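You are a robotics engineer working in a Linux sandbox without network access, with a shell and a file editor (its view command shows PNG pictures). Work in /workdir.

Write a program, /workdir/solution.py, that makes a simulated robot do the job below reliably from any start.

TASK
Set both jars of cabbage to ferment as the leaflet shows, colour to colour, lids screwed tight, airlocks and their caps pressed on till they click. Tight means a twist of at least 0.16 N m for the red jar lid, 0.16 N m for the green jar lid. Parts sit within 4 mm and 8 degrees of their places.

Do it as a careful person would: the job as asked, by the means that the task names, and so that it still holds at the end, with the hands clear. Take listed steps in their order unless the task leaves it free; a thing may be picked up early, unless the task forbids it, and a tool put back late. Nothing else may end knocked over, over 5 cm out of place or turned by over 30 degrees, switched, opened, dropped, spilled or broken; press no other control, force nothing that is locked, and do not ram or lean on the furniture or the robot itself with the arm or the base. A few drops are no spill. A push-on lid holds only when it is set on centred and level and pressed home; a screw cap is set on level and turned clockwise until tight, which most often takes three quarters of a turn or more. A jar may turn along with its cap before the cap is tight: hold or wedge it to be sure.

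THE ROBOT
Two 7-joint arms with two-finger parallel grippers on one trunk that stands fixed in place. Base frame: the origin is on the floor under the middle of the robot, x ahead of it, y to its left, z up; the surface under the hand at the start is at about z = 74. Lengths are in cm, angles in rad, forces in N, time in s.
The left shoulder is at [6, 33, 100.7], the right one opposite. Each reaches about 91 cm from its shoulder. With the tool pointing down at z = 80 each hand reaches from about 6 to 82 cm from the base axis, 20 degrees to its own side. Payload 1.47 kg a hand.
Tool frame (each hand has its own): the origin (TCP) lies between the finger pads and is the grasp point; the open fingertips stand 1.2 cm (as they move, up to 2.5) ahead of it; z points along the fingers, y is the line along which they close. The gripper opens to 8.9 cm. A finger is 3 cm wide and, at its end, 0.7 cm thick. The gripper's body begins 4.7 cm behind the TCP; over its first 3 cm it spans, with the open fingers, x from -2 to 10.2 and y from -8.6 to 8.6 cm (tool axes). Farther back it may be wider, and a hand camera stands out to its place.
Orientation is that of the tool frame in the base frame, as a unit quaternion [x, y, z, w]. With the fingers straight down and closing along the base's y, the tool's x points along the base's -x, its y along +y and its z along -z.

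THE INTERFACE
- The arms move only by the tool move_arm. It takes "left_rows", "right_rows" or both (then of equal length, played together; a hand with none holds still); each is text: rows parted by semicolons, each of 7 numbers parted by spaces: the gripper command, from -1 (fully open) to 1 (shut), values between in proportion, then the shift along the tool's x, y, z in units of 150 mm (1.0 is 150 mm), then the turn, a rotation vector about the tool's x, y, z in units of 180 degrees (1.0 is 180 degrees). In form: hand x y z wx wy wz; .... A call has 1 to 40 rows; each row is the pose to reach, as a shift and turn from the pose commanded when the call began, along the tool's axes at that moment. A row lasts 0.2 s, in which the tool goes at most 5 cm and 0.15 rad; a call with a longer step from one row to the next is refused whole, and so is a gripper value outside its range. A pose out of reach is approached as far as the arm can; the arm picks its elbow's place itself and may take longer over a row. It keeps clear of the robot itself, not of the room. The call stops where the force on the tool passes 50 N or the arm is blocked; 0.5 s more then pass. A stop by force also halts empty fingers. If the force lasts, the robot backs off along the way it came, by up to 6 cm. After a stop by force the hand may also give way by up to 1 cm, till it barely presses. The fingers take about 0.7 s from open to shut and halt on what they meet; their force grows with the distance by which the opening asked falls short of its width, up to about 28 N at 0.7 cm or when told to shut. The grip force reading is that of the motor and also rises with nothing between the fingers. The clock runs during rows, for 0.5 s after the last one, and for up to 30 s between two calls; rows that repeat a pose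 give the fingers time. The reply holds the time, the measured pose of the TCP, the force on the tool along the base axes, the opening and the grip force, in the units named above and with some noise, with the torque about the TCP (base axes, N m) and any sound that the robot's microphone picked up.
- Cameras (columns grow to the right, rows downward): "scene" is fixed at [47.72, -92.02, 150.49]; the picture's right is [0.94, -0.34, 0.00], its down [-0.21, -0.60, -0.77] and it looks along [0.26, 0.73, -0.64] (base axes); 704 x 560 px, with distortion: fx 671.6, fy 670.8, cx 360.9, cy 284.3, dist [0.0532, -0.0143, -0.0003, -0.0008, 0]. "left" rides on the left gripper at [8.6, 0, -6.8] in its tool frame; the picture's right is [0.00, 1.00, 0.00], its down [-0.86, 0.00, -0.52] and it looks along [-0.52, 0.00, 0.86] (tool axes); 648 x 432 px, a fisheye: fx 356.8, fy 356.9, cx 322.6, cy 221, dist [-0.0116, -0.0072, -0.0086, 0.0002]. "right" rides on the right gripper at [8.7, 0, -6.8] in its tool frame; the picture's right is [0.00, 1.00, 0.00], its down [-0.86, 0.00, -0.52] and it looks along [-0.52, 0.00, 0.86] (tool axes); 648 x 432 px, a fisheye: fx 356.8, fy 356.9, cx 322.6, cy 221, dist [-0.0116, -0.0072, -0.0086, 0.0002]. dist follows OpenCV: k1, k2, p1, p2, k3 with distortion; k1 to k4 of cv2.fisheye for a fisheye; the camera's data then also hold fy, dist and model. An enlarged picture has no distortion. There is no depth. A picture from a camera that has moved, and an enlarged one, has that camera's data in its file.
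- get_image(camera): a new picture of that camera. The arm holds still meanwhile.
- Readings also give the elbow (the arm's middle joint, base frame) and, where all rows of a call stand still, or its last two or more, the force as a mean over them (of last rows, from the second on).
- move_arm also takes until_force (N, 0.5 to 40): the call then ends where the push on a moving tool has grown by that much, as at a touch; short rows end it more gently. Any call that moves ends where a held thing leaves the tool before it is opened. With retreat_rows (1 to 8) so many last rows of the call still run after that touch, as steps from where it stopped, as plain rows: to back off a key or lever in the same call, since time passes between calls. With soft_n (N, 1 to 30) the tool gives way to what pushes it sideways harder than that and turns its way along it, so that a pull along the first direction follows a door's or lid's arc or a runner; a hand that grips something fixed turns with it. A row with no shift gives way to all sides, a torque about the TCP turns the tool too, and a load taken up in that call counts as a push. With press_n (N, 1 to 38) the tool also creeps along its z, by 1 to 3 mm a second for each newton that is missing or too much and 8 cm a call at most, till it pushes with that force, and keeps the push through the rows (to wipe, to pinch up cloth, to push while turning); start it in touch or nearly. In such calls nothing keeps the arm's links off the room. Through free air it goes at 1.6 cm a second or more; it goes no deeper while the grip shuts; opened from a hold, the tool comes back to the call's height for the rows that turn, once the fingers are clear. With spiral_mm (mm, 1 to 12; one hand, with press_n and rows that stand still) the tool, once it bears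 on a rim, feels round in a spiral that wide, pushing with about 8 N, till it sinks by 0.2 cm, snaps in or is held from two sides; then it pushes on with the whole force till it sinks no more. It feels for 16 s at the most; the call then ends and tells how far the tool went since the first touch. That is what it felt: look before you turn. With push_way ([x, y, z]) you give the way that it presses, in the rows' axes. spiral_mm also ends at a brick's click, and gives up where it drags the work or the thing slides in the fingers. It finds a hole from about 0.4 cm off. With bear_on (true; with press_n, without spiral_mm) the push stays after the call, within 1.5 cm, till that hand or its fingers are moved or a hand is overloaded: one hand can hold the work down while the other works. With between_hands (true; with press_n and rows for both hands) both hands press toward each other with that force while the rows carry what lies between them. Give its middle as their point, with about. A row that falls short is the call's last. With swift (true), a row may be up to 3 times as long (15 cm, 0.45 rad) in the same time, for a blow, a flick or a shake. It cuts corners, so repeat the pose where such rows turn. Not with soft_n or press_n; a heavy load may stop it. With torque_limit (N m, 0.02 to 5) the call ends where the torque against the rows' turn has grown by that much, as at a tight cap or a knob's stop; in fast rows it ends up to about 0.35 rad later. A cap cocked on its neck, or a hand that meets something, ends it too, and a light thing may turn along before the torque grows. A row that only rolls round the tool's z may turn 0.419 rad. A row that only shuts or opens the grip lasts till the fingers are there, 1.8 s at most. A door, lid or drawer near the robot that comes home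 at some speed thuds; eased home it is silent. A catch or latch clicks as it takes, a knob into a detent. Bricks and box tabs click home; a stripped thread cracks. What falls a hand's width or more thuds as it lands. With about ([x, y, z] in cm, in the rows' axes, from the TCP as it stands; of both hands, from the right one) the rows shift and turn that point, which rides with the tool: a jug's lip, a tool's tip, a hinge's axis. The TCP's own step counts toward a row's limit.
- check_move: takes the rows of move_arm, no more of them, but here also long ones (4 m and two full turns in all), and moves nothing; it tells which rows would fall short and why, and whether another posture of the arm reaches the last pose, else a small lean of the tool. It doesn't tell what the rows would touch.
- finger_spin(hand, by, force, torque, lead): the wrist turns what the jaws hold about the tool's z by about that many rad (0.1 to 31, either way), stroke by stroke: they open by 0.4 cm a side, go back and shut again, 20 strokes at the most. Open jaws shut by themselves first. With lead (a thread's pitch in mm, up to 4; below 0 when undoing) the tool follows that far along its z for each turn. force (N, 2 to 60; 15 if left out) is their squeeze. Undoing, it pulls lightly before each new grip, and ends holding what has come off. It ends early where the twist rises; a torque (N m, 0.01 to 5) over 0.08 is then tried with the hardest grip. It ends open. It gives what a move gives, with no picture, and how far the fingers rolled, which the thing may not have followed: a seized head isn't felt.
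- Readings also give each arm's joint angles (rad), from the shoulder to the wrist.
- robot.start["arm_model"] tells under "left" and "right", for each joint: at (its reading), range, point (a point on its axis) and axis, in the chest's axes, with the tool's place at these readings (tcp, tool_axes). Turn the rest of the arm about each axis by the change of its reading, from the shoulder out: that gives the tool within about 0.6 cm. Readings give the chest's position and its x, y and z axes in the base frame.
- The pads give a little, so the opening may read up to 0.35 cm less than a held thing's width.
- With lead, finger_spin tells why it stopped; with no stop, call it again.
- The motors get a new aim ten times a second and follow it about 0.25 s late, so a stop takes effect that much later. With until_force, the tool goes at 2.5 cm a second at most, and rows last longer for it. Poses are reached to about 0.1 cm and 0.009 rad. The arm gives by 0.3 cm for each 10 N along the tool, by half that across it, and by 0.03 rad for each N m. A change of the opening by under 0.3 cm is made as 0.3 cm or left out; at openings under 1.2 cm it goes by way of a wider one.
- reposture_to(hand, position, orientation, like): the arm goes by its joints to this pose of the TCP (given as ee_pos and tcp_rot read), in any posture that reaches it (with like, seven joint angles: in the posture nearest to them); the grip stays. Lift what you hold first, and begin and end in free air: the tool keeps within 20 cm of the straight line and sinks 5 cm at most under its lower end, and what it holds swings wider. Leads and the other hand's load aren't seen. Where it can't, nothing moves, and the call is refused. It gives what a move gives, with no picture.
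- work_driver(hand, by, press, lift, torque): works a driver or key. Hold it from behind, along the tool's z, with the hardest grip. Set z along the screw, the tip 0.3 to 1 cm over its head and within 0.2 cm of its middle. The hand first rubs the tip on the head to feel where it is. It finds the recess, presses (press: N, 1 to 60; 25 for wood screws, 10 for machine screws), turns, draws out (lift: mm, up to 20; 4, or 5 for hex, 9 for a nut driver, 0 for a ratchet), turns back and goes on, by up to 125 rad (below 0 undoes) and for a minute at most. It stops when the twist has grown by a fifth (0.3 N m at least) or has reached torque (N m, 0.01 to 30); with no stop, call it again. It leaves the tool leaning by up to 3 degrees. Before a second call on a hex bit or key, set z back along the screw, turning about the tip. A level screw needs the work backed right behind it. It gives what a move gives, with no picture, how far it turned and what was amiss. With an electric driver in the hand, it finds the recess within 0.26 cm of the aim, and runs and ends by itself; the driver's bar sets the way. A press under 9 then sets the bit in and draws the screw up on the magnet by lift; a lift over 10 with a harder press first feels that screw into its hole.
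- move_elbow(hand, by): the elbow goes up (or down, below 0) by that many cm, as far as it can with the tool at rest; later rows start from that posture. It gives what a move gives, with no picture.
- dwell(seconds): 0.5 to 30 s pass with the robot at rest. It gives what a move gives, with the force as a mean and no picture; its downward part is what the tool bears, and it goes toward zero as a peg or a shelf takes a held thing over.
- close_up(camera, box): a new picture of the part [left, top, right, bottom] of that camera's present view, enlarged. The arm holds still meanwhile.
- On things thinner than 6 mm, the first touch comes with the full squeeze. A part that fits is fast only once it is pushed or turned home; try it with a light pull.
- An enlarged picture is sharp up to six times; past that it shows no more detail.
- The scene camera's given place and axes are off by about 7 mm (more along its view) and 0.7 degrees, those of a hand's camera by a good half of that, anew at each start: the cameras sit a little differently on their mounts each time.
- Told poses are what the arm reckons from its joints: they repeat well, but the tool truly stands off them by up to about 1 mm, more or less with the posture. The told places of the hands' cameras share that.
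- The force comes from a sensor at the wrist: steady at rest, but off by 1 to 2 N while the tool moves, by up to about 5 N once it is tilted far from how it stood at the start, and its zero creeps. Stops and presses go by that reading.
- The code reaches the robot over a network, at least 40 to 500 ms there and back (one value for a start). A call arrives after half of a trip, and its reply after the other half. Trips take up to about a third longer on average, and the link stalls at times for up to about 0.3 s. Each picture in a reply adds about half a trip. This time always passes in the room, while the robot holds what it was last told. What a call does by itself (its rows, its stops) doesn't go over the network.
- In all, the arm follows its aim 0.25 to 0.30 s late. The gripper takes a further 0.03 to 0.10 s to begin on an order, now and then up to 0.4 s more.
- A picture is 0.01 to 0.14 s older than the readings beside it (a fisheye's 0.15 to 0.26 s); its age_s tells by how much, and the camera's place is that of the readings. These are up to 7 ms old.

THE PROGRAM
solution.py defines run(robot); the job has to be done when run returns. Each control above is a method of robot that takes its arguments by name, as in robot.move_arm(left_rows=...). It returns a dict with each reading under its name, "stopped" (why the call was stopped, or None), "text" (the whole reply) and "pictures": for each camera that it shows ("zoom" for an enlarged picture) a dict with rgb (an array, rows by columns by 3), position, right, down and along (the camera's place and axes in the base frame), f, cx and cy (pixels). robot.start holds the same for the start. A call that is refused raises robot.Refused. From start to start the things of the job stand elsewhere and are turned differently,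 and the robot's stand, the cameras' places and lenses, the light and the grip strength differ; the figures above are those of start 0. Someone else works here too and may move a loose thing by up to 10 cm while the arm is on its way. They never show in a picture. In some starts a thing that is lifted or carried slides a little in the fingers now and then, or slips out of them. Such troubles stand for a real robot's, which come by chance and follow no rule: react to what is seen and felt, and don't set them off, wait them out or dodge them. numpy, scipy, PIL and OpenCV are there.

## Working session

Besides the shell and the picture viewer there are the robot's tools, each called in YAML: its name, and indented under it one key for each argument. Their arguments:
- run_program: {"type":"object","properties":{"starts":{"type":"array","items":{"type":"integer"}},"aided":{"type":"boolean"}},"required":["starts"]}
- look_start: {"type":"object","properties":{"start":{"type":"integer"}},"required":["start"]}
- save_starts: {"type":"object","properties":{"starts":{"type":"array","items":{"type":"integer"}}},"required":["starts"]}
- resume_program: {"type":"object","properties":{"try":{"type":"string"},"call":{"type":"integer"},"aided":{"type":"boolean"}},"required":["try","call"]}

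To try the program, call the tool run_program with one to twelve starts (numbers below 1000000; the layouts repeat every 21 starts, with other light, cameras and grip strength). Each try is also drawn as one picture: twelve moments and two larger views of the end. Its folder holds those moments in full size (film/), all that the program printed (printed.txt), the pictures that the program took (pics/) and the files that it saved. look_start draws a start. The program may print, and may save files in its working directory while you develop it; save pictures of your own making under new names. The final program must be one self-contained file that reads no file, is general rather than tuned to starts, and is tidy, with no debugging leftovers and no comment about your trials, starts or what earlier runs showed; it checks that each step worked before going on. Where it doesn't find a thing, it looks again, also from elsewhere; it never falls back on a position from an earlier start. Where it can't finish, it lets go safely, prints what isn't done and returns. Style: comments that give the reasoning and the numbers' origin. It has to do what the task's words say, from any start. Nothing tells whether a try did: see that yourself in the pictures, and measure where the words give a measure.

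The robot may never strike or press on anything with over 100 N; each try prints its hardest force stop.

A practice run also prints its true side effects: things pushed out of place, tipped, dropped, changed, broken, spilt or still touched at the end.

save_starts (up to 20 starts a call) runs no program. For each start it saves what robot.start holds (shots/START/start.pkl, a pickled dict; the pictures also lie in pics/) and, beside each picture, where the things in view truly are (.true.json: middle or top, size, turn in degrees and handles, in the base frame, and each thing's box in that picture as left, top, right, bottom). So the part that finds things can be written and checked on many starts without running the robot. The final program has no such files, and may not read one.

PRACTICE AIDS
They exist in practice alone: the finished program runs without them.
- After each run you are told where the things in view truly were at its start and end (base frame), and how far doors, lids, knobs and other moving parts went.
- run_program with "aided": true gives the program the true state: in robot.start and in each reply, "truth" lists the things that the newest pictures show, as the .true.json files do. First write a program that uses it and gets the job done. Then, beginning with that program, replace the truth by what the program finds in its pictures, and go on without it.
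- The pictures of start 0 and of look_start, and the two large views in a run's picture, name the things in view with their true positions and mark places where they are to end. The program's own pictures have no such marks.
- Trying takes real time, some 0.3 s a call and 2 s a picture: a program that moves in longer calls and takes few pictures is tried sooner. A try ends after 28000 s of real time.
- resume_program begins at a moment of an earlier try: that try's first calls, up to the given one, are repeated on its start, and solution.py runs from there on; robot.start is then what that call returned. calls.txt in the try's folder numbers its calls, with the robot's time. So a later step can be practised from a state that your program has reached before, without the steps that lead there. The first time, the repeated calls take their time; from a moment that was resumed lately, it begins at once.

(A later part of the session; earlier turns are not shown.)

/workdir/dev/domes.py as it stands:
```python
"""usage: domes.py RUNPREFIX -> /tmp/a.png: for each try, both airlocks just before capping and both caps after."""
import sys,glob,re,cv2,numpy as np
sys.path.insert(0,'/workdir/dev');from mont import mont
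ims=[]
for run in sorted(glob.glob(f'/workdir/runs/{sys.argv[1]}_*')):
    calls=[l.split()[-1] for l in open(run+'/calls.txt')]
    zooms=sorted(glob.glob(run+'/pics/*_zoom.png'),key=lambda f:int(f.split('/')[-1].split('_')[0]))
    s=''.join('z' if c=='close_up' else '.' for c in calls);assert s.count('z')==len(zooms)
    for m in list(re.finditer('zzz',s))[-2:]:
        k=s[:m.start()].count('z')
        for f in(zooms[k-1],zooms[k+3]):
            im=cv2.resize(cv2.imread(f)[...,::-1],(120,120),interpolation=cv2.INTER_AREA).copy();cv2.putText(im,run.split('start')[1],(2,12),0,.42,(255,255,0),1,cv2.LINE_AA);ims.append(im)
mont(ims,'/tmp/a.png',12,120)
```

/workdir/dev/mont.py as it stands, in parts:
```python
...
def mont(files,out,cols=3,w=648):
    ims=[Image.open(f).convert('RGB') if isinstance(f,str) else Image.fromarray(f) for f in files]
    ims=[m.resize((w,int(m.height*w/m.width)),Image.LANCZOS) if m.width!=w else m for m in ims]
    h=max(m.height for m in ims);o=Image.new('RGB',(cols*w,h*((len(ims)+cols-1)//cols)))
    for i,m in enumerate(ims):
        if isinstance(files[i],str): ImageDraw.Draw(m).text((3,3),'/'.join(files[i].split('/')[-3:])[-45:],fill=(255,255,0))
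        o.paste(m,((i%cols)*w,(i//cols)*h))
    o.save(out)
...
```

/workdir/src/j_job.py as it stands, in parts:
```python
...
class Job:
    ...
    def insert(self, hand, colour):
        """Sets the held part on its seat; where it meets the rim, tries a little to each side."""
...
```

run_program:
  starts: [1023,1024,1025,1026,1027,1028,1029,1030,1031,1032,1033,1034]
  aided: false

```text
start 1023: the program ran to its end; ended at 799 s after 448 calls; force stops 0; side effects: none; picture: runs/048_start1023/film.png
truly, at the start (base frame, cm): jar stand middle [62.5, -12.2, 75.6], turned -103.0 degrees; red cabbage jar middle [50.1, 11.9, 82.4], turned 55.0 degrees; glass weight middle [44.8, 1.6, 75.5], turned 140.0 degrees; airlock float middle [63.3, 19.9, 77.5], turned -92.0 degrees; white cabbage jar middle [85.1, -38.9, 77.0], turned -95.0 degrees; glass weight middle [74.7, -27.2, 76.3], turned -175.0 degrees; airlock float middle [62.1, -41.3, 77.5], turned -94.0 degrees; red jar lid middle [61.5, -55.4, 76.4], turned 51.0 degrees; red airlock middle [86.0, 25.9, 75.6], turned 166.0 degrees; red airlock cap middle [54.7, -31.6, 76.3], turned -64.0 degrees; green jar lid middle [62.1, 30.2, 76.9], turned -71.0 degrees; green airlock middle [87.4, -55.4, 75.6], turned -4.0 degrees; green airlock cap middle [44.4, -6.8, 74.7], turned -53.0 degrees; fermenting set left board middle [62.3, 19.9, 74.8], turned -92.0 degrees; fermenting set right board middle [61.1, -41.2, 74.8], turned -94.0 degrees
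truly, at the end (base frame, cm): jar stand middle [62.3, -12.2, 75.6], turned -106.0 degrees; red cabbage jar middle [64.0, -6.3, 82.0], turned 75.0 degrees; glass weight middle [64.1, -6.3, 87.0], turned 165.0 degrees; airlock float middle [64.1, -6.3, 93.1], turned -85.0 degrees; white cabbage jar middle [60.6, -18.2, 82.0], turned -107.0 degrees; glass weight middle [60.5, -18.2, 87.0], turned -168.0 degrees; red jar lid middle [64.0, -6.3, 88.8], turned 58.0 degrees; red airlock middle [64.0, -6.3, 92.6], turned 75.0 degrees; red airlock cap middle [64.0, -6.3, 95.8], turned -120.0 degrees; green jar lid middle [60.6, -18.2, 88.8], turned -116.0 degrees; green airlock middle [60.6, -18.2, 92.6], turned -3.0 degrees; green airlock cap middle [60.6, -18.2, 95.8], turned -74.0 degrees
Both jars are set up.

start 1024: the program ran to its end; ended at 813 s after 426 calls; force stops 0; side effects: none; picture: runs/048_start1024/film.png
truly, at the start (base frame, cm): jar stand middle [65.5, -0.5, 75.6], turned -92.0 degrees; red cabbage jar middle [50.1, 42.7, 82.4], turned 91.0 degrees; glass weight middle [73.1, 30.0, 77.1], turned 80.0 degrees; airlock float middle [62.0, 30.2, 77.5], turned -92.0 degrees; white cabbage jar middle [62.8, -52.3, 78.1], turned 7.0 degrees; glass weight middle [69.0, -18.6, 77.1], turned -6.0 degrees; airlock float middle [64.8, -29.4, 77.5], turned -87.0 degrees; red jar lid middle [49.6, 2.0, 75.3], turned 107.0 degrees; red airlock middle [80.3, 42.1, 75.6], turned -97.0 degrees; red airlock cap middle [49.5, -42.4, 75.7], turned -9.0 degrees; green jar lid middle [54.8, 24.2, 76.9], turned -21.0 degrees; green airlock middle [85.2, -25.0, 75.6], turned 95.0 degrees; green airlock cap middle [65.3, 44.4, 75.5],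 turned 74.0 degrees; fermenting set left board middle [61.0, 30.2, 74.8], turned -92.0 degrees; fermenting set right board middle [63.8, -29.5, 74.8], turned -87.0 degrees
truly, at the end (base frame, cm): jar stand middle [65.5, -0.5, 75.6], turned -93.0 degrees; red cabbage jar middle [65.8, 5.6, 82.0], turned 86.0 degrees; glass weight middle [65.2, -6.7, 87.0], turned -18.0 degrees; white cabbage jar middle [65.2, -6.7, 82.0], turned 87.0 degrees; glass weight middle [65.9, 5.6, 87.0], turned 23.0 degrees; red jar lid middle [65.8, 5.6, 88.8], turned 119.0 degrees; red airlock middle [65.8, 5.6, 92.6], turned -115.0 degrees; red airlock cap middle [65.8, 5.6, 95.8], turned 113.0 degrees; green jar lid middle [65.2, -6.7, 88.8], turned 18.0 degrees; green airlock middle [65.2, -6.7, 92.6], turned -167.0 degrees; green airlock cap middle [65.2, -6.7, 95.8], turned -20.0 degrees
Both jars are set up.

start 1025: the program ran to its end; ended at 1031 s after 533 calls; force stops 0; side effects: none; picture: runs/048_start1025/film.png
truly, at the start (base frame, cm): jar stand middle [64.8, -3.0, 75.6], turned -93.0 degrees; red cabbage jar middle [70.5, 41.9, 80.8], turned 129.0 degrees; glass weight middle [76.6, 11.1, 76.4], turned -97.0 degrees; airlock float middle [65.1, 25.6, 77.5], turned -91.0 degrees; white cabbage jar middle [64.4, -47.0, 82.4], turned -104.0 degrees; glass weight middle [67.4, -28.4, 77.1], turned 15.0 degrees; airlock float middle [63.7, -34.5, 77.5], turned -86.0 degrees; red jar lid middle [46.3, -35.1, 76.4], turned -109.0 degrees; red airlock middle [46.4, 29.4, 75.6], turned -79.0 degrees; red airlock cap middle [49.8, -12.4, 74.7], turned 42.0 degrees; green jar lid middle [52.5, -1.8, 75.3], turned 132.0 degrees; green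 airlock middle [76.6, -8.9, 75.6], turned -44.0 degrees; green airlock cap middle [50.1, 38.9, 75.7], turned 160.0 degrees; fermenting set right board middle [62.7, -34.6, 74.8], turned -86.0 degrees; fermenting set left board middle [64.1, 25.6, 74.8], turned -91.0 degrees
truly, at the end (base frame, cm): jar stand middle [64.8, -3.0, 75.6], turned -95.0 degrees; red cabbage jar middle [65.3, 3.2, 82.0], turned 85.0 degrees; glass weight middle [64.4, -9.2, 87.0], turned -155.0 degrees; white cabbage jar middle [64.3, -9.2, 82.0], turned -96.0 degrees; glass weight middle [65.3, 3.3, 87.0], turned 26.0 degrees; red jar lid middle [65.3, 3.2, 88.8], turned 41.0 degrees; red airlock middle [65.3, 3.2, 92.6], turned -94.0 degrees; red airlock cap middle [65.3, 3.2, 95.8], turned 77.0 degrees; green jar lid middle [64.3, -9.2, 88.8], turned 100.0 degrees; green airlock middle [64.3, -9.2, 92.6], turned -121.0 degrees; green airlock cap middle [64.3, -9.2, 95.8], turned 27.0 degrees
Setback: the red jar slipped out of the fingers.
Setback: the red cap has moved.
Both jars are set up.

start 1026: the program ran to its end; ended at 861 s after 472 calls; force stops 0; side effects: none; picture: runs/048_start1026/film.png
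truly, at the start (base frame, cm): jar stand middle [65.8, -4.5, 75.6], turned -110.0 degrees; red cabbage jar middle [67.8, 45.9, 80.8], turned -31.0 degrees; glass weight middle [51.1, -4.7, 75.5], turned 109.0 degrees; airlock float middle [64.2, 28.9, 77.5], turned -91.0 degrees; white cabbage jar middle [90.3, -42.7, 77.5], turned -92.0 degrees; glass weight middle [45.1, -24.8, 75.5], turned -60.0 degrees; airlock float middle [64.7, -34.5, 77.5], turned -91.0 degrees; red jar lid middle [54.4, -30.5, 76.9], turned 100.0 degrees; red airlock middle [72.3, 35.8, 78.1], turned -91.0 degrees; red airlock cap middle [70.6, -31.8, 76.3], turned -162.0 degrees; green jar lid middle [48.5, 8.5, 75.3], turned 17.0 degrees; green airlock middle [65.9, -49.2, 75.6], turned -83.0 degrees; green airlock cap middle [69.7, 25.4, 76.3], turned 21.0 degrees; fermenting set right board middle [63.7, -34.5, 74.8], turned -91.0 degrees; fermenting set left board middle [63.2, 28.9, 74.8], turned -91.0 degrees
truly, at the end (base frame, cm): jar stand middle [65.7, -4.4, 75.6], turned -113.0 degrees; red cabbage jar middle [68.1, 1.3, 82.0], turned -115.0 degrees; glass weight middle [68.2, 1.3, 87.0], turned 48.0 degrees; white cabbage jar middle [63.3, -10.2, 82.0], turned 66.0 degrees; glass weight middle [63.3, -10.2, 87.0], turned 23.0 degrees; red jar lid middle [68.1, 1.3, 88.8], turned 68.0 degrees; red airlock middle [68.1, 1.3, 92.6], turned -121.0 degrees; red airlock cap middle [68.1, 1.3, 95.8], turned -122.0 degrees; green jar lid middle [63.3, -10.2, 88.8], turned -16.0 degrees; green airlock middle [63.3, -10.2, 92.6], turned 146.0 degrees; green airlock cap middle [63.3, -10.2, 95.8], turned -32.0 degrees
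Setback: the weight has moved.
Both jars are set up.

start 1027: the program ran to its end; ended at 930 s after 476 calls; force stops 0; side effects: none; picture: runs/048_start1027/film.png
truly, at the start (base frame, cm): jar stand middle [63.5, 4.9, 75.6], turned -87.0 degrees; red cabbage jar middle [60.1, 46.6, 82.4], turned -162.0 degrees; glass weight middle [52.5, 28.2, 77.1], turned -122.0 degrees; airlock float middle [62.2, 34.2, 77.5], turned -95.0 degrees; white cabbage jar middle [58.3, -27.5, 82.4], turned -180.0 degrees; glass weight middle [47.2, -22.0, 76.5], turned 109.0 degrees; airlock float middle [64.5, -23.5, 77.5], turned -90.0 degrees; red jar lid middle [60.6, -39.9, 75.3], turned -47.0 degrees; red airlock middle [83.8, 42.8, 75.6], turned 79.0 degrees; red airlock cap middle [45.1, -14.6, 74.7], turned -5.0 degrees; green jar lid middle [46.7, 46.6, 76.3], turned 112.0 degrees; green airlock middle [76.5, -1.4, 75.6], turned 17.0 degrees; green airlock cap middle [74.9, 32.9, 76.3], turned -97.0 degrees; fermenting set right board middle [63.5, -23.5, 74.8], turned -90.0 degrees; fermenting set left board middle [61.2, 34.3, 74.8], turned -95.0 degrees
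truly, at the end (base frame, cm): jar stand middle [63.2, 4.9, 75.6], turned -93.0 degrees; red cabbage jar middle [63.5, 11.0, 82.0], turned 87.0 degrees; glass weight middle [63.5, 11.0, 87.0], turned 179.0 degrees; white cabbage jar middle [63.0, -1.2, 82.0], turned -94.0 degrees; glass weight middle [63.1, -1.2, 87.0], turned 55.0 degrees; red jar lid middle [63.5, 11.0, 88.8], turned 8.0 degrees; red airlock middle [63.5, 11.0, 92.6], turned -62.0 degrees; red airlock cap middle [63.5, 11.0, 95.8], turned 13.0 degrees; green jar lid middle [63.0, -1.2, 88.8], turned -65.0 degrees; green airlock middle [63.0, -1.2, 92.6], turned -108.0 degrees; green airlock cap middle [63.0, -1.2, 95.8], turned -150.0 degrees
Setback: the green airlock has moved.
Both jars are set up.

start 1028: the program ran to its end; ended at 779 s after 387 calls; force stops 0; side effects: none; picture: runs/048_start1028/film.png
truly, at the start (base frame, cm): jar stand middle [60.7, -3.0, 75.6], turned -95.0 degrees; red cabbage jar middle [47.0, 7.3, 80.8], turned -107.0 degrees; glass weight middle [70.7, 18.5, 77.1], turned -48.0 degrees; airlock float middle [63.0, 28.5, 77.5], turned -89.0 degrees; white cabbage jar middle [70.9, -32.1, 82.4], turned 73.0 degrees; glass weight middle [63.1, -44.4, 77.1], turned 173.0 degrees; airlock float middle [64.2, -32.5, 77.5], turned -92.0 degrees; red jar lid middle [45.1, -36.8, 75.3], turned 146.0 degrees; red airlock middle [72.1, 1.1, 75.6], turned 118.0 degrees; red airlock cap middle [56.0, -31.2, 76.3], turned 49.0 degrees; green jar lid middle [47.5, 38.3, 76.9], turned 92.0 degrees; green airlock middle [66.3, -53.2, 75.6], turned -126.0 degrees; green airlock cap middle [59.2, 34.1, 76.3], turned -29.0 degrees; fermenting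 set left board middle [62.0, 28.5, 74.8], turned -89.0 degrees; fermenting set right board middle [63.2, -32.4, 74.8], turned -92.0 degrees
truly, at the end (base frame, cm): jar stand middle [60.5, -3.0, 75.6], turned -98.0 degrees; red cabbage jar middle [61.3, 3.2, 82.0], turned -99.0 degrees; glass weight middle [61.4, 3.3, 87.0], turned -53.0 degrees; white cabbage jar middle [59.6, -9.1, 82.0], turned 79.0 degrees; glass weight middle [59.7, -9.2, 87.0], turned -160.0 degrees; red jar lid middle [61.3, 3.2, 88.8], turned 175.0 degrees; red airlock middle [61.3, 3.2, 92.6], turned -130.0 degrees; green jar lid middle [59.6, -9.1, 88.8], turned 57.0 degrees; green airlock middle [59.6, -9.1, 92.6], turned -59.0 degrees; green airlock cap middle [59.6, -9.1, 95.8], turned -30.0 degrees
Both jars are set up.

start 1029: the program ran to its end; ended at 835 s after 454 calls; force stops 0; side effects: none; picture: runs/048_start1029/film.png
truly, at the start (base frame, cm): jar stand middle [63.5, -9.0, 75.6], turned -90.0 degrees; red cabbage jar middle [52.3, 14.6, 82.4], turned -35.0 degrees; glass weight middle [48.2, 0.1, 75.5], turned 88.0 degrees; airlock float middle [65.0, 22.8, 77.5], turned -90.0 degrees; white cabbage jar middle [54.3, -44.6, 82.4], turned 178.0 degrees; glass weight middle [62.4, -33.8, 77.1], turned 91.0 degrees; airlock float middle [64.5, -38.5, 77.5], turned -90.0 degrees; red jar lid middle [74.5, -9.8, 75.3], turned -156.0 degrees; red airlock middle [45.8, 28.9, 75.6], turned 105.0 degrees; red airlock cap middle [71.7, -38.3, 76.3], turned -12.0 degrees; green jar lid middle [51.8, -19.2, 75.3], turned 50.0 degrees; green airlock middle [88.8, -54.3, 75.6], turned -128.0 degrees; green airlock cap middle [61.5, 29.0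, 76.3], turned 1.0 degrees; fermenting set right board middle [63.5, -38.5, 74.8], turned -90.0 degrees
truly, at the end (base frame, cm): jar stand middle [63.4, -9.0, 75.6], turned -92.0 degrees; red cabbage jar middle [63.6, -2.8, 82.0], turned -93.0 degrees; glass weight middle [63.7, -2.8, 87.0], turned 38.0 degrees; white cabbage jar middle [63.2, -15.2, 82.0], turned -93.0 degrees; glass weight middle [63.3, -15.2, 87.0], turned 116.0 degrees; red jar lid middle [63.6, -2.8, 88.8], turned -134.0 degrees; red airlock middle [63.6, -2.8, 92.6], turned 69.0 degrees; red airlock cap middle [63.6, -2.8, 95.8], turned 40.0 degrees; green jar lid middle [63.2, -15.2, 88.8], turned 84.0 degrees; green airlock middle [63.2, -15.2, 92.6], turned -53.0 degrees; green airlock cap middle [63.2, -15.2, 95.8], turned -57.0 degrees
Setback: the red lid has moved.
Both jars are set up.

start 1030: the program ran to its end; ended at 850 s after 410 calls; force stops 0; side effects: none; picture: runs/048_start1030/film.png
truly, at the start (base frame, cm): jar stand middle [64.2, -2.8, 75.6], turned -89.0 degrees; red cabbage jar middle [49.2, 27.7, 82.4], turned -114.0 degrees; glass weight middle [78.5, 40.5, 75.5], turned 64.0 degrees; airlock float middle [64.5, 25.5, 77.5], turned -90.0 degrees; white cabbage jar middle [49.9, -4.1, 80.8], turned 104.0 degrees; glass weight middle [53.4, -14.1, 75.5], turned -9.0 degrees; airlock float middle [64.5, -33.5, 77.5], turned -90.0 degrees; red jar lid middle [66.3, -50.5, 75.3], turned 110.0 degrees; red airlock middle [47.6, 4.9, 75.6], turned 129.0 degrees; red airlock cap middle [67.2, -28.3, 76.3], turned -60.0 degrees; green jar lid middle [74.6, 17.6, 76.9], turned -4.0 degrees; green airlock middle [73.9, -10.0,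 75.6], turned -75.0 degrees; green airlock cap middle [62.1, 40.9, 74.7], turned -178.0 degrees; fermenting set left board middle [63.5, 25.5, 74.8], turned -90.0 degrees; fermenting set right board middle [63.5, -33.5, 74.8], turned -90.0 degrees
truly, at the end (base frame, cm): jar stand middle [64.2, -2.8, 75.6], turned -90.0 degrees; red cabbage jar middle [64.1, 3.5, 82.0], turned -89.0 degrees; glass weight middle [64.3, -9.0, 87.0], turned -30.0 degrees; white cabbage jar middle [64.1, -9.0, 82.0], turned 89.0 degrees; glass weight middle [64.2, 3.6, 87.0], turned -1.0 degrees; red jar lid middle [64.1, 3.5, 88.8], turned 171.0 degrees; red airlock middle [64.1, 3.5, 92.6], turned 135.0 degrees; red airlock cap middle [64.1, 3.5, 95.8], turned -44.0 degrees; green jar lid middle [64.1, -9.0, 88.8], turned 12.0 degrees; green airlock middle [64.1, -9.0, 92.6], turned -73.0 degrees; green airlock cap middle [64.1, -9.0, 95.8], turned 84.0 degrees
Setback: the float slipped out of the fingers.
Both jars are set up.

start 1031: the program ran to its end; ended at 1011 s after 485 calls; force stops 0; side effects: none; picture: runs/048_start1031/film.png
truly, at the start (base frame, cm): jar stand middle [62.1, -3.9, 75.6], turned -93.0 degrees; red cabbage jar middle [49.2, 30.6, 82.4], turned 146.0 degrees; glass weight middle [77.1, -1.0, 75.5], turned 176.0 degrees; airlock float middle [64.1, 24.9, 77.5], turned -88.0 degrees; white cabbage jar middle [50.4, -14.5, 80.8], turned -15.0 degrees; glass weight middle [80.7, -46.0, 76.3], turned -46.0 degrees; airlock float middle [64.5, -33.5, 77.5], turned -90.0 degrees; red jar lid middle [46.9, 0.5, 75.3], turned 156.0 degrees; red airlock middle [74.3, 7.1, 75.6], turned 177.0 degrees; red airlock cap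 middle [56.0, -42.4, 76.3], turned 165.0 degrees; green jar lid middle [75.3, 28.8, 76.9], turned -107.0 degrees; green airlock middle [46.4, -39.1, 75.6], turned 95.0 degrees; green airlock cap middle [69.0, 42.0, 74.7], turned -142.0 degrees; fermenting set left board middle [63.1, 24.9, 74.8], turned -88.0 degrees; fermenting set right board middle [63.5, -33.5, 74.8], turned -90.0 degrees
truly, at the end (base frame, cm): jar stand middle [62.1, -3.9, 75.6], turned -93.0 degrees; red cabbage jar middle [62.5, 2.3, 82.0], turned 87.0 degrees; glass weight middle [62.6, 2.3, 87.0], turned -34.0 degrees; white cabbage jar middle [61.8, -10.1, 82.0], turned -93.0 degrees; glass weight middle [61.9, -10.1, 87.0], turned -19.0 degrees; red jar lid middle [62.5, 2.3, 88.8], turned 170.0 degrees; red airlock middle [62.5, 2.3, 92.6], turned 65.0 degrees; red airlock cap middle [62.5, 2.3, 95.8], turned 109.0 degrees; green jar lid middle [61.8, -10.1, 88.8], turned -104.0 degrees; green airlock middle [61.8, -10.1, 92.6], turned -75.0 degrees; green airlock cap middle [61.8, -10.1, 95.8], turned 148.0 degrees
Setback: the weight has moved.
Setback: the weight slipped out of the fingers.
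Both jars are set up.

start 1032: the program ran to its end; ended at 936 s after 481 calls; force stops 0; side effects: none; picture: runs/048_start1032/film.png
truly, at the start (base frame, cm): jar stand middle [68.5, 1.0, 75.6], turned -90.0 degrees; red cabbage jar middle [94.3, 33.2, 77.0], turned -80.0 degrees; glass weight middle [74.8, 22.4, 77.1], turned -56.0 degrees; airlock float middle [69.5, 30.5, 77.5], turned -90.0 degrees; white cabbage jar middle [79.9, 6.8, 80.8], turned 103.0 degrees; glass weight middle [57.3, -6.0, 75.5], turned 108.0 degrees; airlock float middle [67.4, -29.7, 77.5], turned -99.0 degrees; red jar lid middle [64.9, -17.5, 76.9], turned 71.0 degrees; red airlock middle [53.2, 7.9, 75.6], turned 149.0 degrees; red airlock cap middle [49.7, -32.6, 75.7], turned 69.0 degrees; green jar lid middle [70.2, 39.7, 76.9], turned 85.0 degrees; green airlock middle [80.3, -3.4, 75.6], turned -105.0 degrees; green airlock cap middle [55.0, 34.3, 76.3], turned 29.0 degrees; fermenting set right board middle [66.5, -29.5, 74.8], turned -99.0 degrees
truly, at the end (base frame, cm): jar stand middle [68.5, 1.0, 75.6], turned -90.0 degrees; red cabbage jar middle [68.4, 7.2, 82.0], turned -91.0 degrees; glass weight middle [68.6, 7.2, 87.0], turned -61.0 degrees; white cabbage jar middle [68.5, -5.2, 82.0], turned 89.0 degrees; glass weight middle [68.6, -5.1, 87.0], turned 74.0 degrees; red jar lid middle [68.4, 7.2, 88.8], turned 136.0 degrees; red airlock middle [68.4, 7.2, 92.6], turned 71.0 degrees; red airlock cap middle [68.4, 7.2, 95.8], turned -125.0 degrees; green jar lid middle [68.5, -5.2, 88.8], turned 81.0 degrees; green airlock middle [68.5, -5.2, 92.6], turned 168.0 degrees; green airlock cap middle [68.5, -5.2, 95.8], turned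 60.0 degrees
Both jars are set up.

start 1033: the program ran to its end; ended at 846 s after 439 calls; force stops 0; side effects: none; picture: runs/048_start1033/film.png
truly, at the start (base frame, cm): jar stand middle [64.9, -14.1, 75.6], turned -90.0 degrees; red cabbage jar middle [47.3, -0.8, 80.8], turned -81.0 degrees; glass weight middle [52.7, -12.6, 75.5], turned -21.0 degrees; airlock float middle [64.5, 15.5, 77.5], turned -90.0 degrees; white cabbage jar middle [88.4, -53.9, 77.0], turned -96.0 degrees; glass weight middle [59.8, -52.6, 77.1], turned -65.0 degrees; airlock float middle [64.1, -42.9, 77.5], turned -89.0 degrees; red jar lid middle [46.7, -33.0, 76.4], turned 54.0 degrees; red airlock middle [76.9, 38.3, 75.6], turned 144.0 degrees; red airlock cap middle [69.9, -53.3, 76.3], turned 84.0 degrees; green jar lid middle [57.4, 3.9, 76.9], turned 159.0 degrees; green airlock middle [80.4, -62.3, 75.6], turned -3.0 degrees; green airlock cap middle [70.4, 25.0, 76.3], turned 12.0 degrees; fermenting set right board middle [63.1, -42.9, 74.8], turned -89.0 degrees; fermenting set left board middle [63.5, 15.5, 74.8], turned -90.0 degrees
truly, at the end (base frame, cm): jar stand middle [64.9, -14.1, 75.6], turned -90.0 degrees; red cabbage jar middle [64.8, -7.8, 82.0], turned -91.0 degrees; glass weight middle [64.8, -7.7, 87.0], turned -33.0 degrees; white cabbage jar middle [64.8, -20.2, 82.0], turned -91.0 degrees; glass weight middle [65.0, -20.2, 87.0], turned -1.0 degrees; red jar lid middle [64.8, -7.8, 88.8], turned -21.0 degrees; red airlock middle [64.8, -7.8, 92.6], turned 75.0 degrees; red airlock cap middle [64.8, -7.8, 95.8], turned 103.0 degrees; green jar lid middle [64.8, -20.2, 88.8], turned 141.0 degrees; green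 airlock middle [64.8, -20.2, 92.6], turned -94.0 degrees; green airlock cap middle [64.8, -20.2, 95.8], turned -77.0 degrees
Both jars are set up.

start 1034: the program ran to its end; ended at 832 s after 402 calls; force stops 0; side effects: none; picture: runs/048_start1034/film.png
truly, at the start (base frame, cm): jar stand middle [64.3, -12.9, 75.6], turned -98.0 degrees; red cabbage jar middle [58.0, 9.3, 82.4], turned -151.0 degrees; glass weight middle [49.7, 6.0, 76.3], turned 0.0 degrees; airlock float middle [63.9, 19.6, 77.5], turned -94.0 degrees; white cabbage jar middle [49.1, -48.3, 82.4], turned -136.0 degrees; glass weight middle [44.8, -23.9, 75.5], turned -76.0 degrees; airlock float middle [61.0, -40.9, 77.5], turned -90.0 degrees; red jar lid middle [61.0, -47.3, 76.9], turned -103.0 degrees; red airlock middle [85.4, 30.3, 75.6], turned 76.0 degrees; red airlock cap middle [75.0, -53.8, 75.6], turned 115.0 degrees; green jar lid middle [48.4, -3.5, 75.3], turned -178.0 degrees; green airlock middle [67.1, -57.6, 75.6], turned -161.0 degrees; green airlock cap middle [56.4, 27.0, 76.3], turned -147.0 degrees; folded green t-shirt middle [59.1, -76.9, 79.2], turned -90.0 degrees; folded grey t-shirt middle [59.7, -77.5, 77.1], turned -89.0 degrees; folded red t-shirt middle [60.0, -77.0, 75.0], turned -91.0 degrees
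truly, at the end (base frame, cm): jar stand middle [64.2, -12.9, 75.6], turned -100.0 degrees; red cabbage jar middle [65.3, -6.8, 82.0], turned -100.0 degrees; glass weight middle [65.3, -6.9, 87.0], turned 50.0 degrees; white cabbage jar middle [63.2, -19.0, 82.0], turned -100.0 degrees; glass weight middle [63.3, -19.0, 87.0], turned -26.0 degrees; red jar lid middle [65.3, -6.8, 88.8], turned -83.0 degrees; red airlock middle [65.3, -6.8, 92.6], turned -9.0 degrees; red airlock cap middle [65.3, -6.8, 95.8], turned 146.0 degrees; green jar lid middle [63.2, -19.0, 88.8], turned 156.0 degrees; green airlock middle [63.2, -19.0, 92.6], turned -82.0 degrees; green airlock cap middle [63.2, -19.0, 95.8], turned 128.0 degrees
Setback: the red lid has moved.
Both jars are set up.
```

```bash
cd /workdir && python3 dev/domes.py 048 && cmp solution.py backup/final_048.py && echo unchanged
```

```text
unchanged
```

View /tmp/a.png

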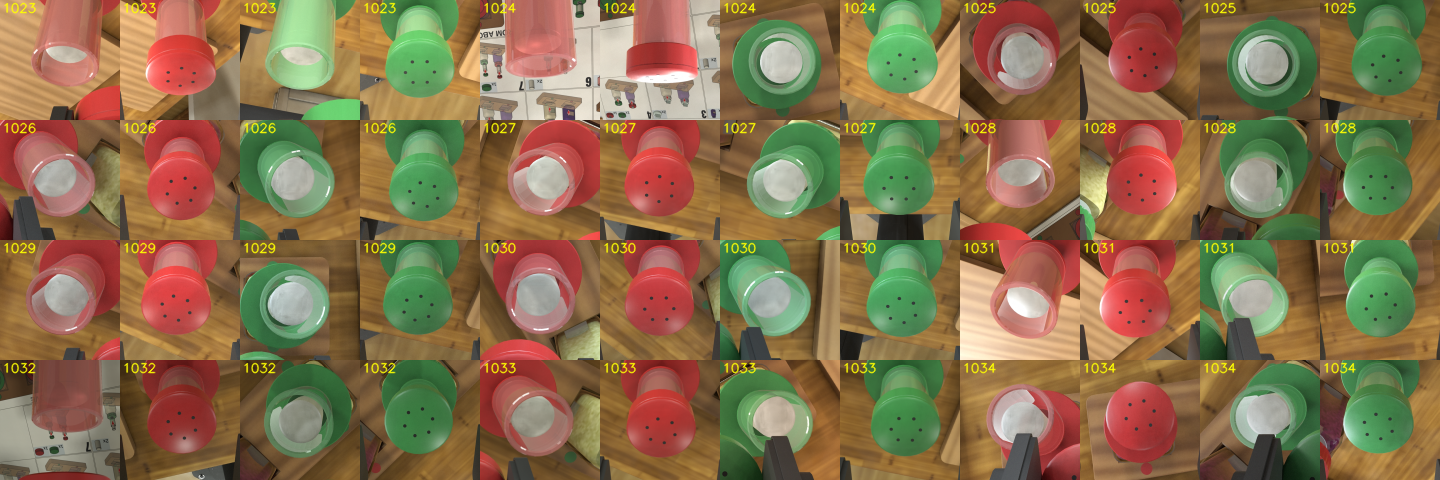

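View /workdir/runs/048_start1028/film.png

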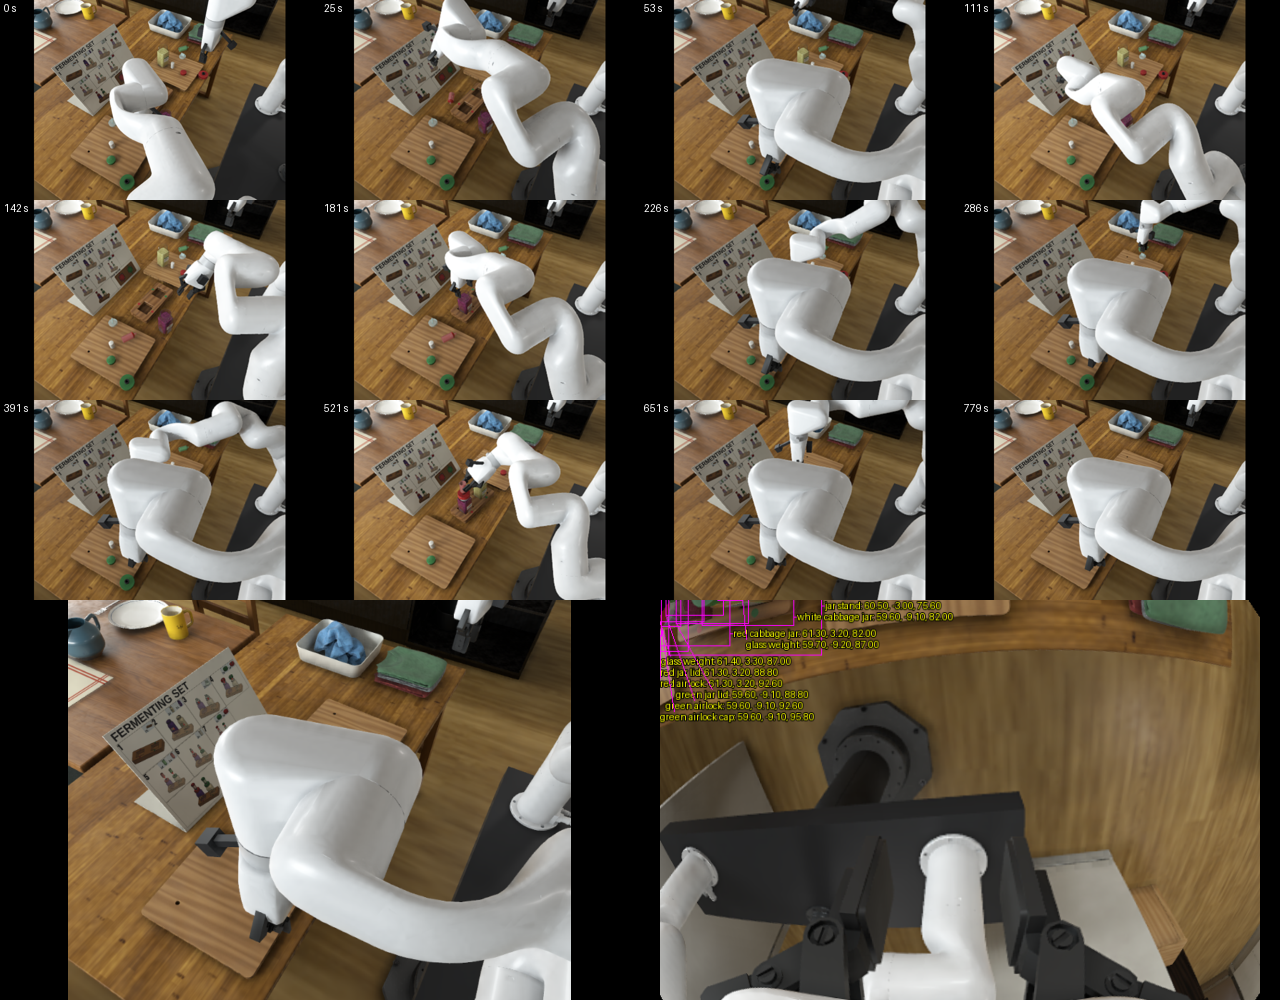

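```bash
cd /workdir && cat dev/mont.py; tail -5 runs/048_start1028/calls.txt; python3 - <<'E'
import glob,sys,cv2
sys.path.insert(0,'dev');from mont import mont
ims=[]
def add(f,t):
    im=cv2.imread(f)[...,::-1]; im=cv2.resize(im,(180,180),interpolation=cv2.INTER_AREA).copy();cv2.putText(im,t+' '+f.split('/')[-1][:3],(2,12),0,.42,(255,255,0),1,cv2.LINE_AA);ims.append(im)
for s in (1024,1032):
    z=sorted(glob.glob(f'runs/048_start{s}/pics/*_zoom.png'),key=lambda f:int(f.split('/')[-1].split('_')[0]))
    for f in z[-24:-8]: add(f,str(s))
mont(ims,'/tmp/a.png',8,180)
E
ls runs/048_start1028/pics | sort -n | grep png | tail -14
```

```text
import sys,glob
from PIL import Image,ImageDraw
def mont(files,out,cols=3,w=648):
    ims=[Image.open(f).convert('RGB') if isinstance(f,str) else Image.fromarray(f) for f in files]
    ims=[m.resize((w,int(m.height*w/m.width)),Image.LANCZOS) if m.width!=w else m for m in ims]
    h=max(m.height for m in ims);o=Image.new('RGB',(cols*w,h*((len(ims)+cols-1)//cols)))
    for i,m in enumerate(ims):
        if isinstance(files[i],str): ImageDraw.Draw(m).text((3,3),'/'.join(files[i].split('/')[-3:])[-45:],fill=(255,255,0))
        o.paste(m,((i%cols)*w,(i//cols)*h))
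    o.save(out)
if __name__=='__main__':
    mont(sys.argv[3:],'/tmp/a.png',int(sys.argv[1]),int(sys.argv[2]))
383 772.8 s move_arm
384 774.0 s move_arm
385 775.2 s move_arm
386 775.7 s close_up
387 779.1 s reposture_to
355_right.png
361_zoom.png
363_zoom.png
364_zoom.png
365_zoom.png
385_zoom.png
388_left.png
390_left.png
394_left.png
400_zoom.png
402_zoom.png
403_zoom.png
404_zoom.png
428_zoom.png
```

View /tmp/a.png

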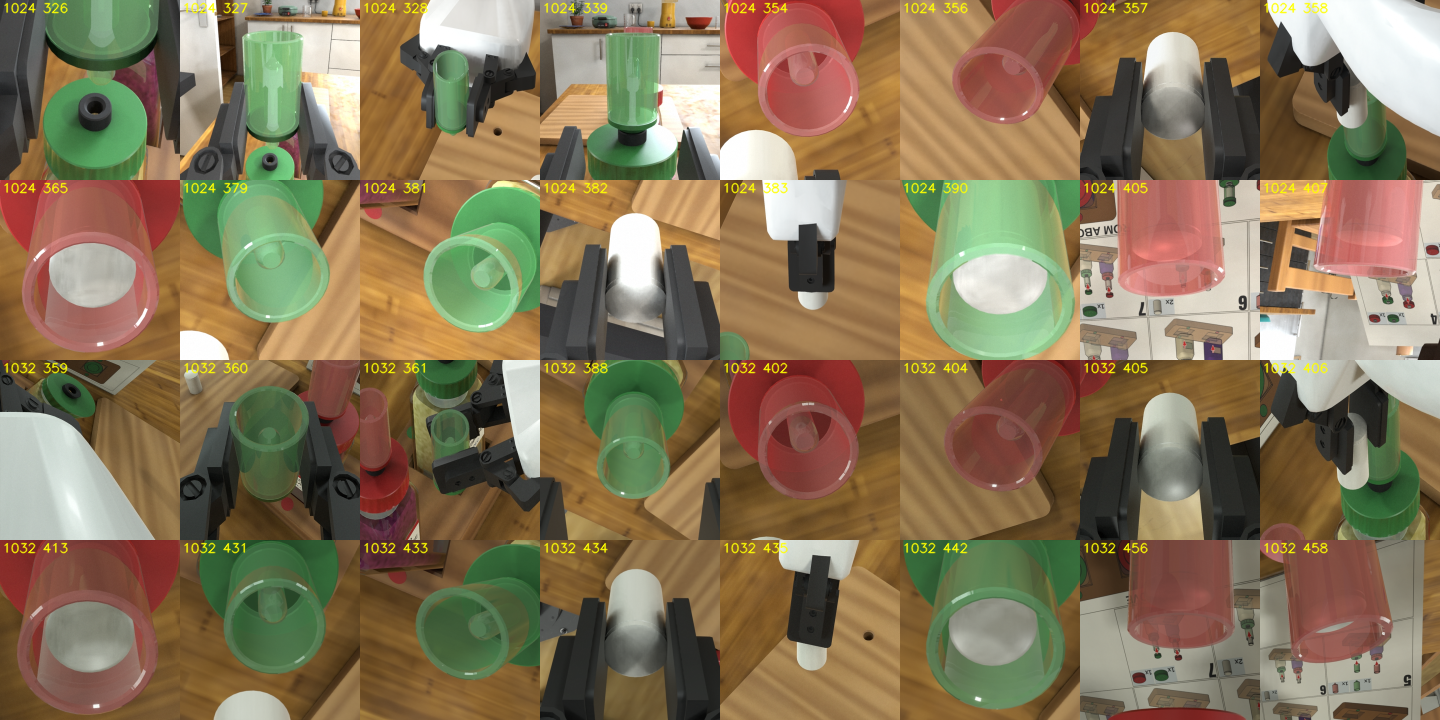

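```bash
cd /workdir/runs/048_start1028/pics && python3 /workdir/dev/mont.py 4 360 385_zoom.png 388_left.png 390_left.png 394_left.png 400_zoom.png 402_zoom.png 404_zoom.png 428_zoom.png
```

```text
(no output)
```

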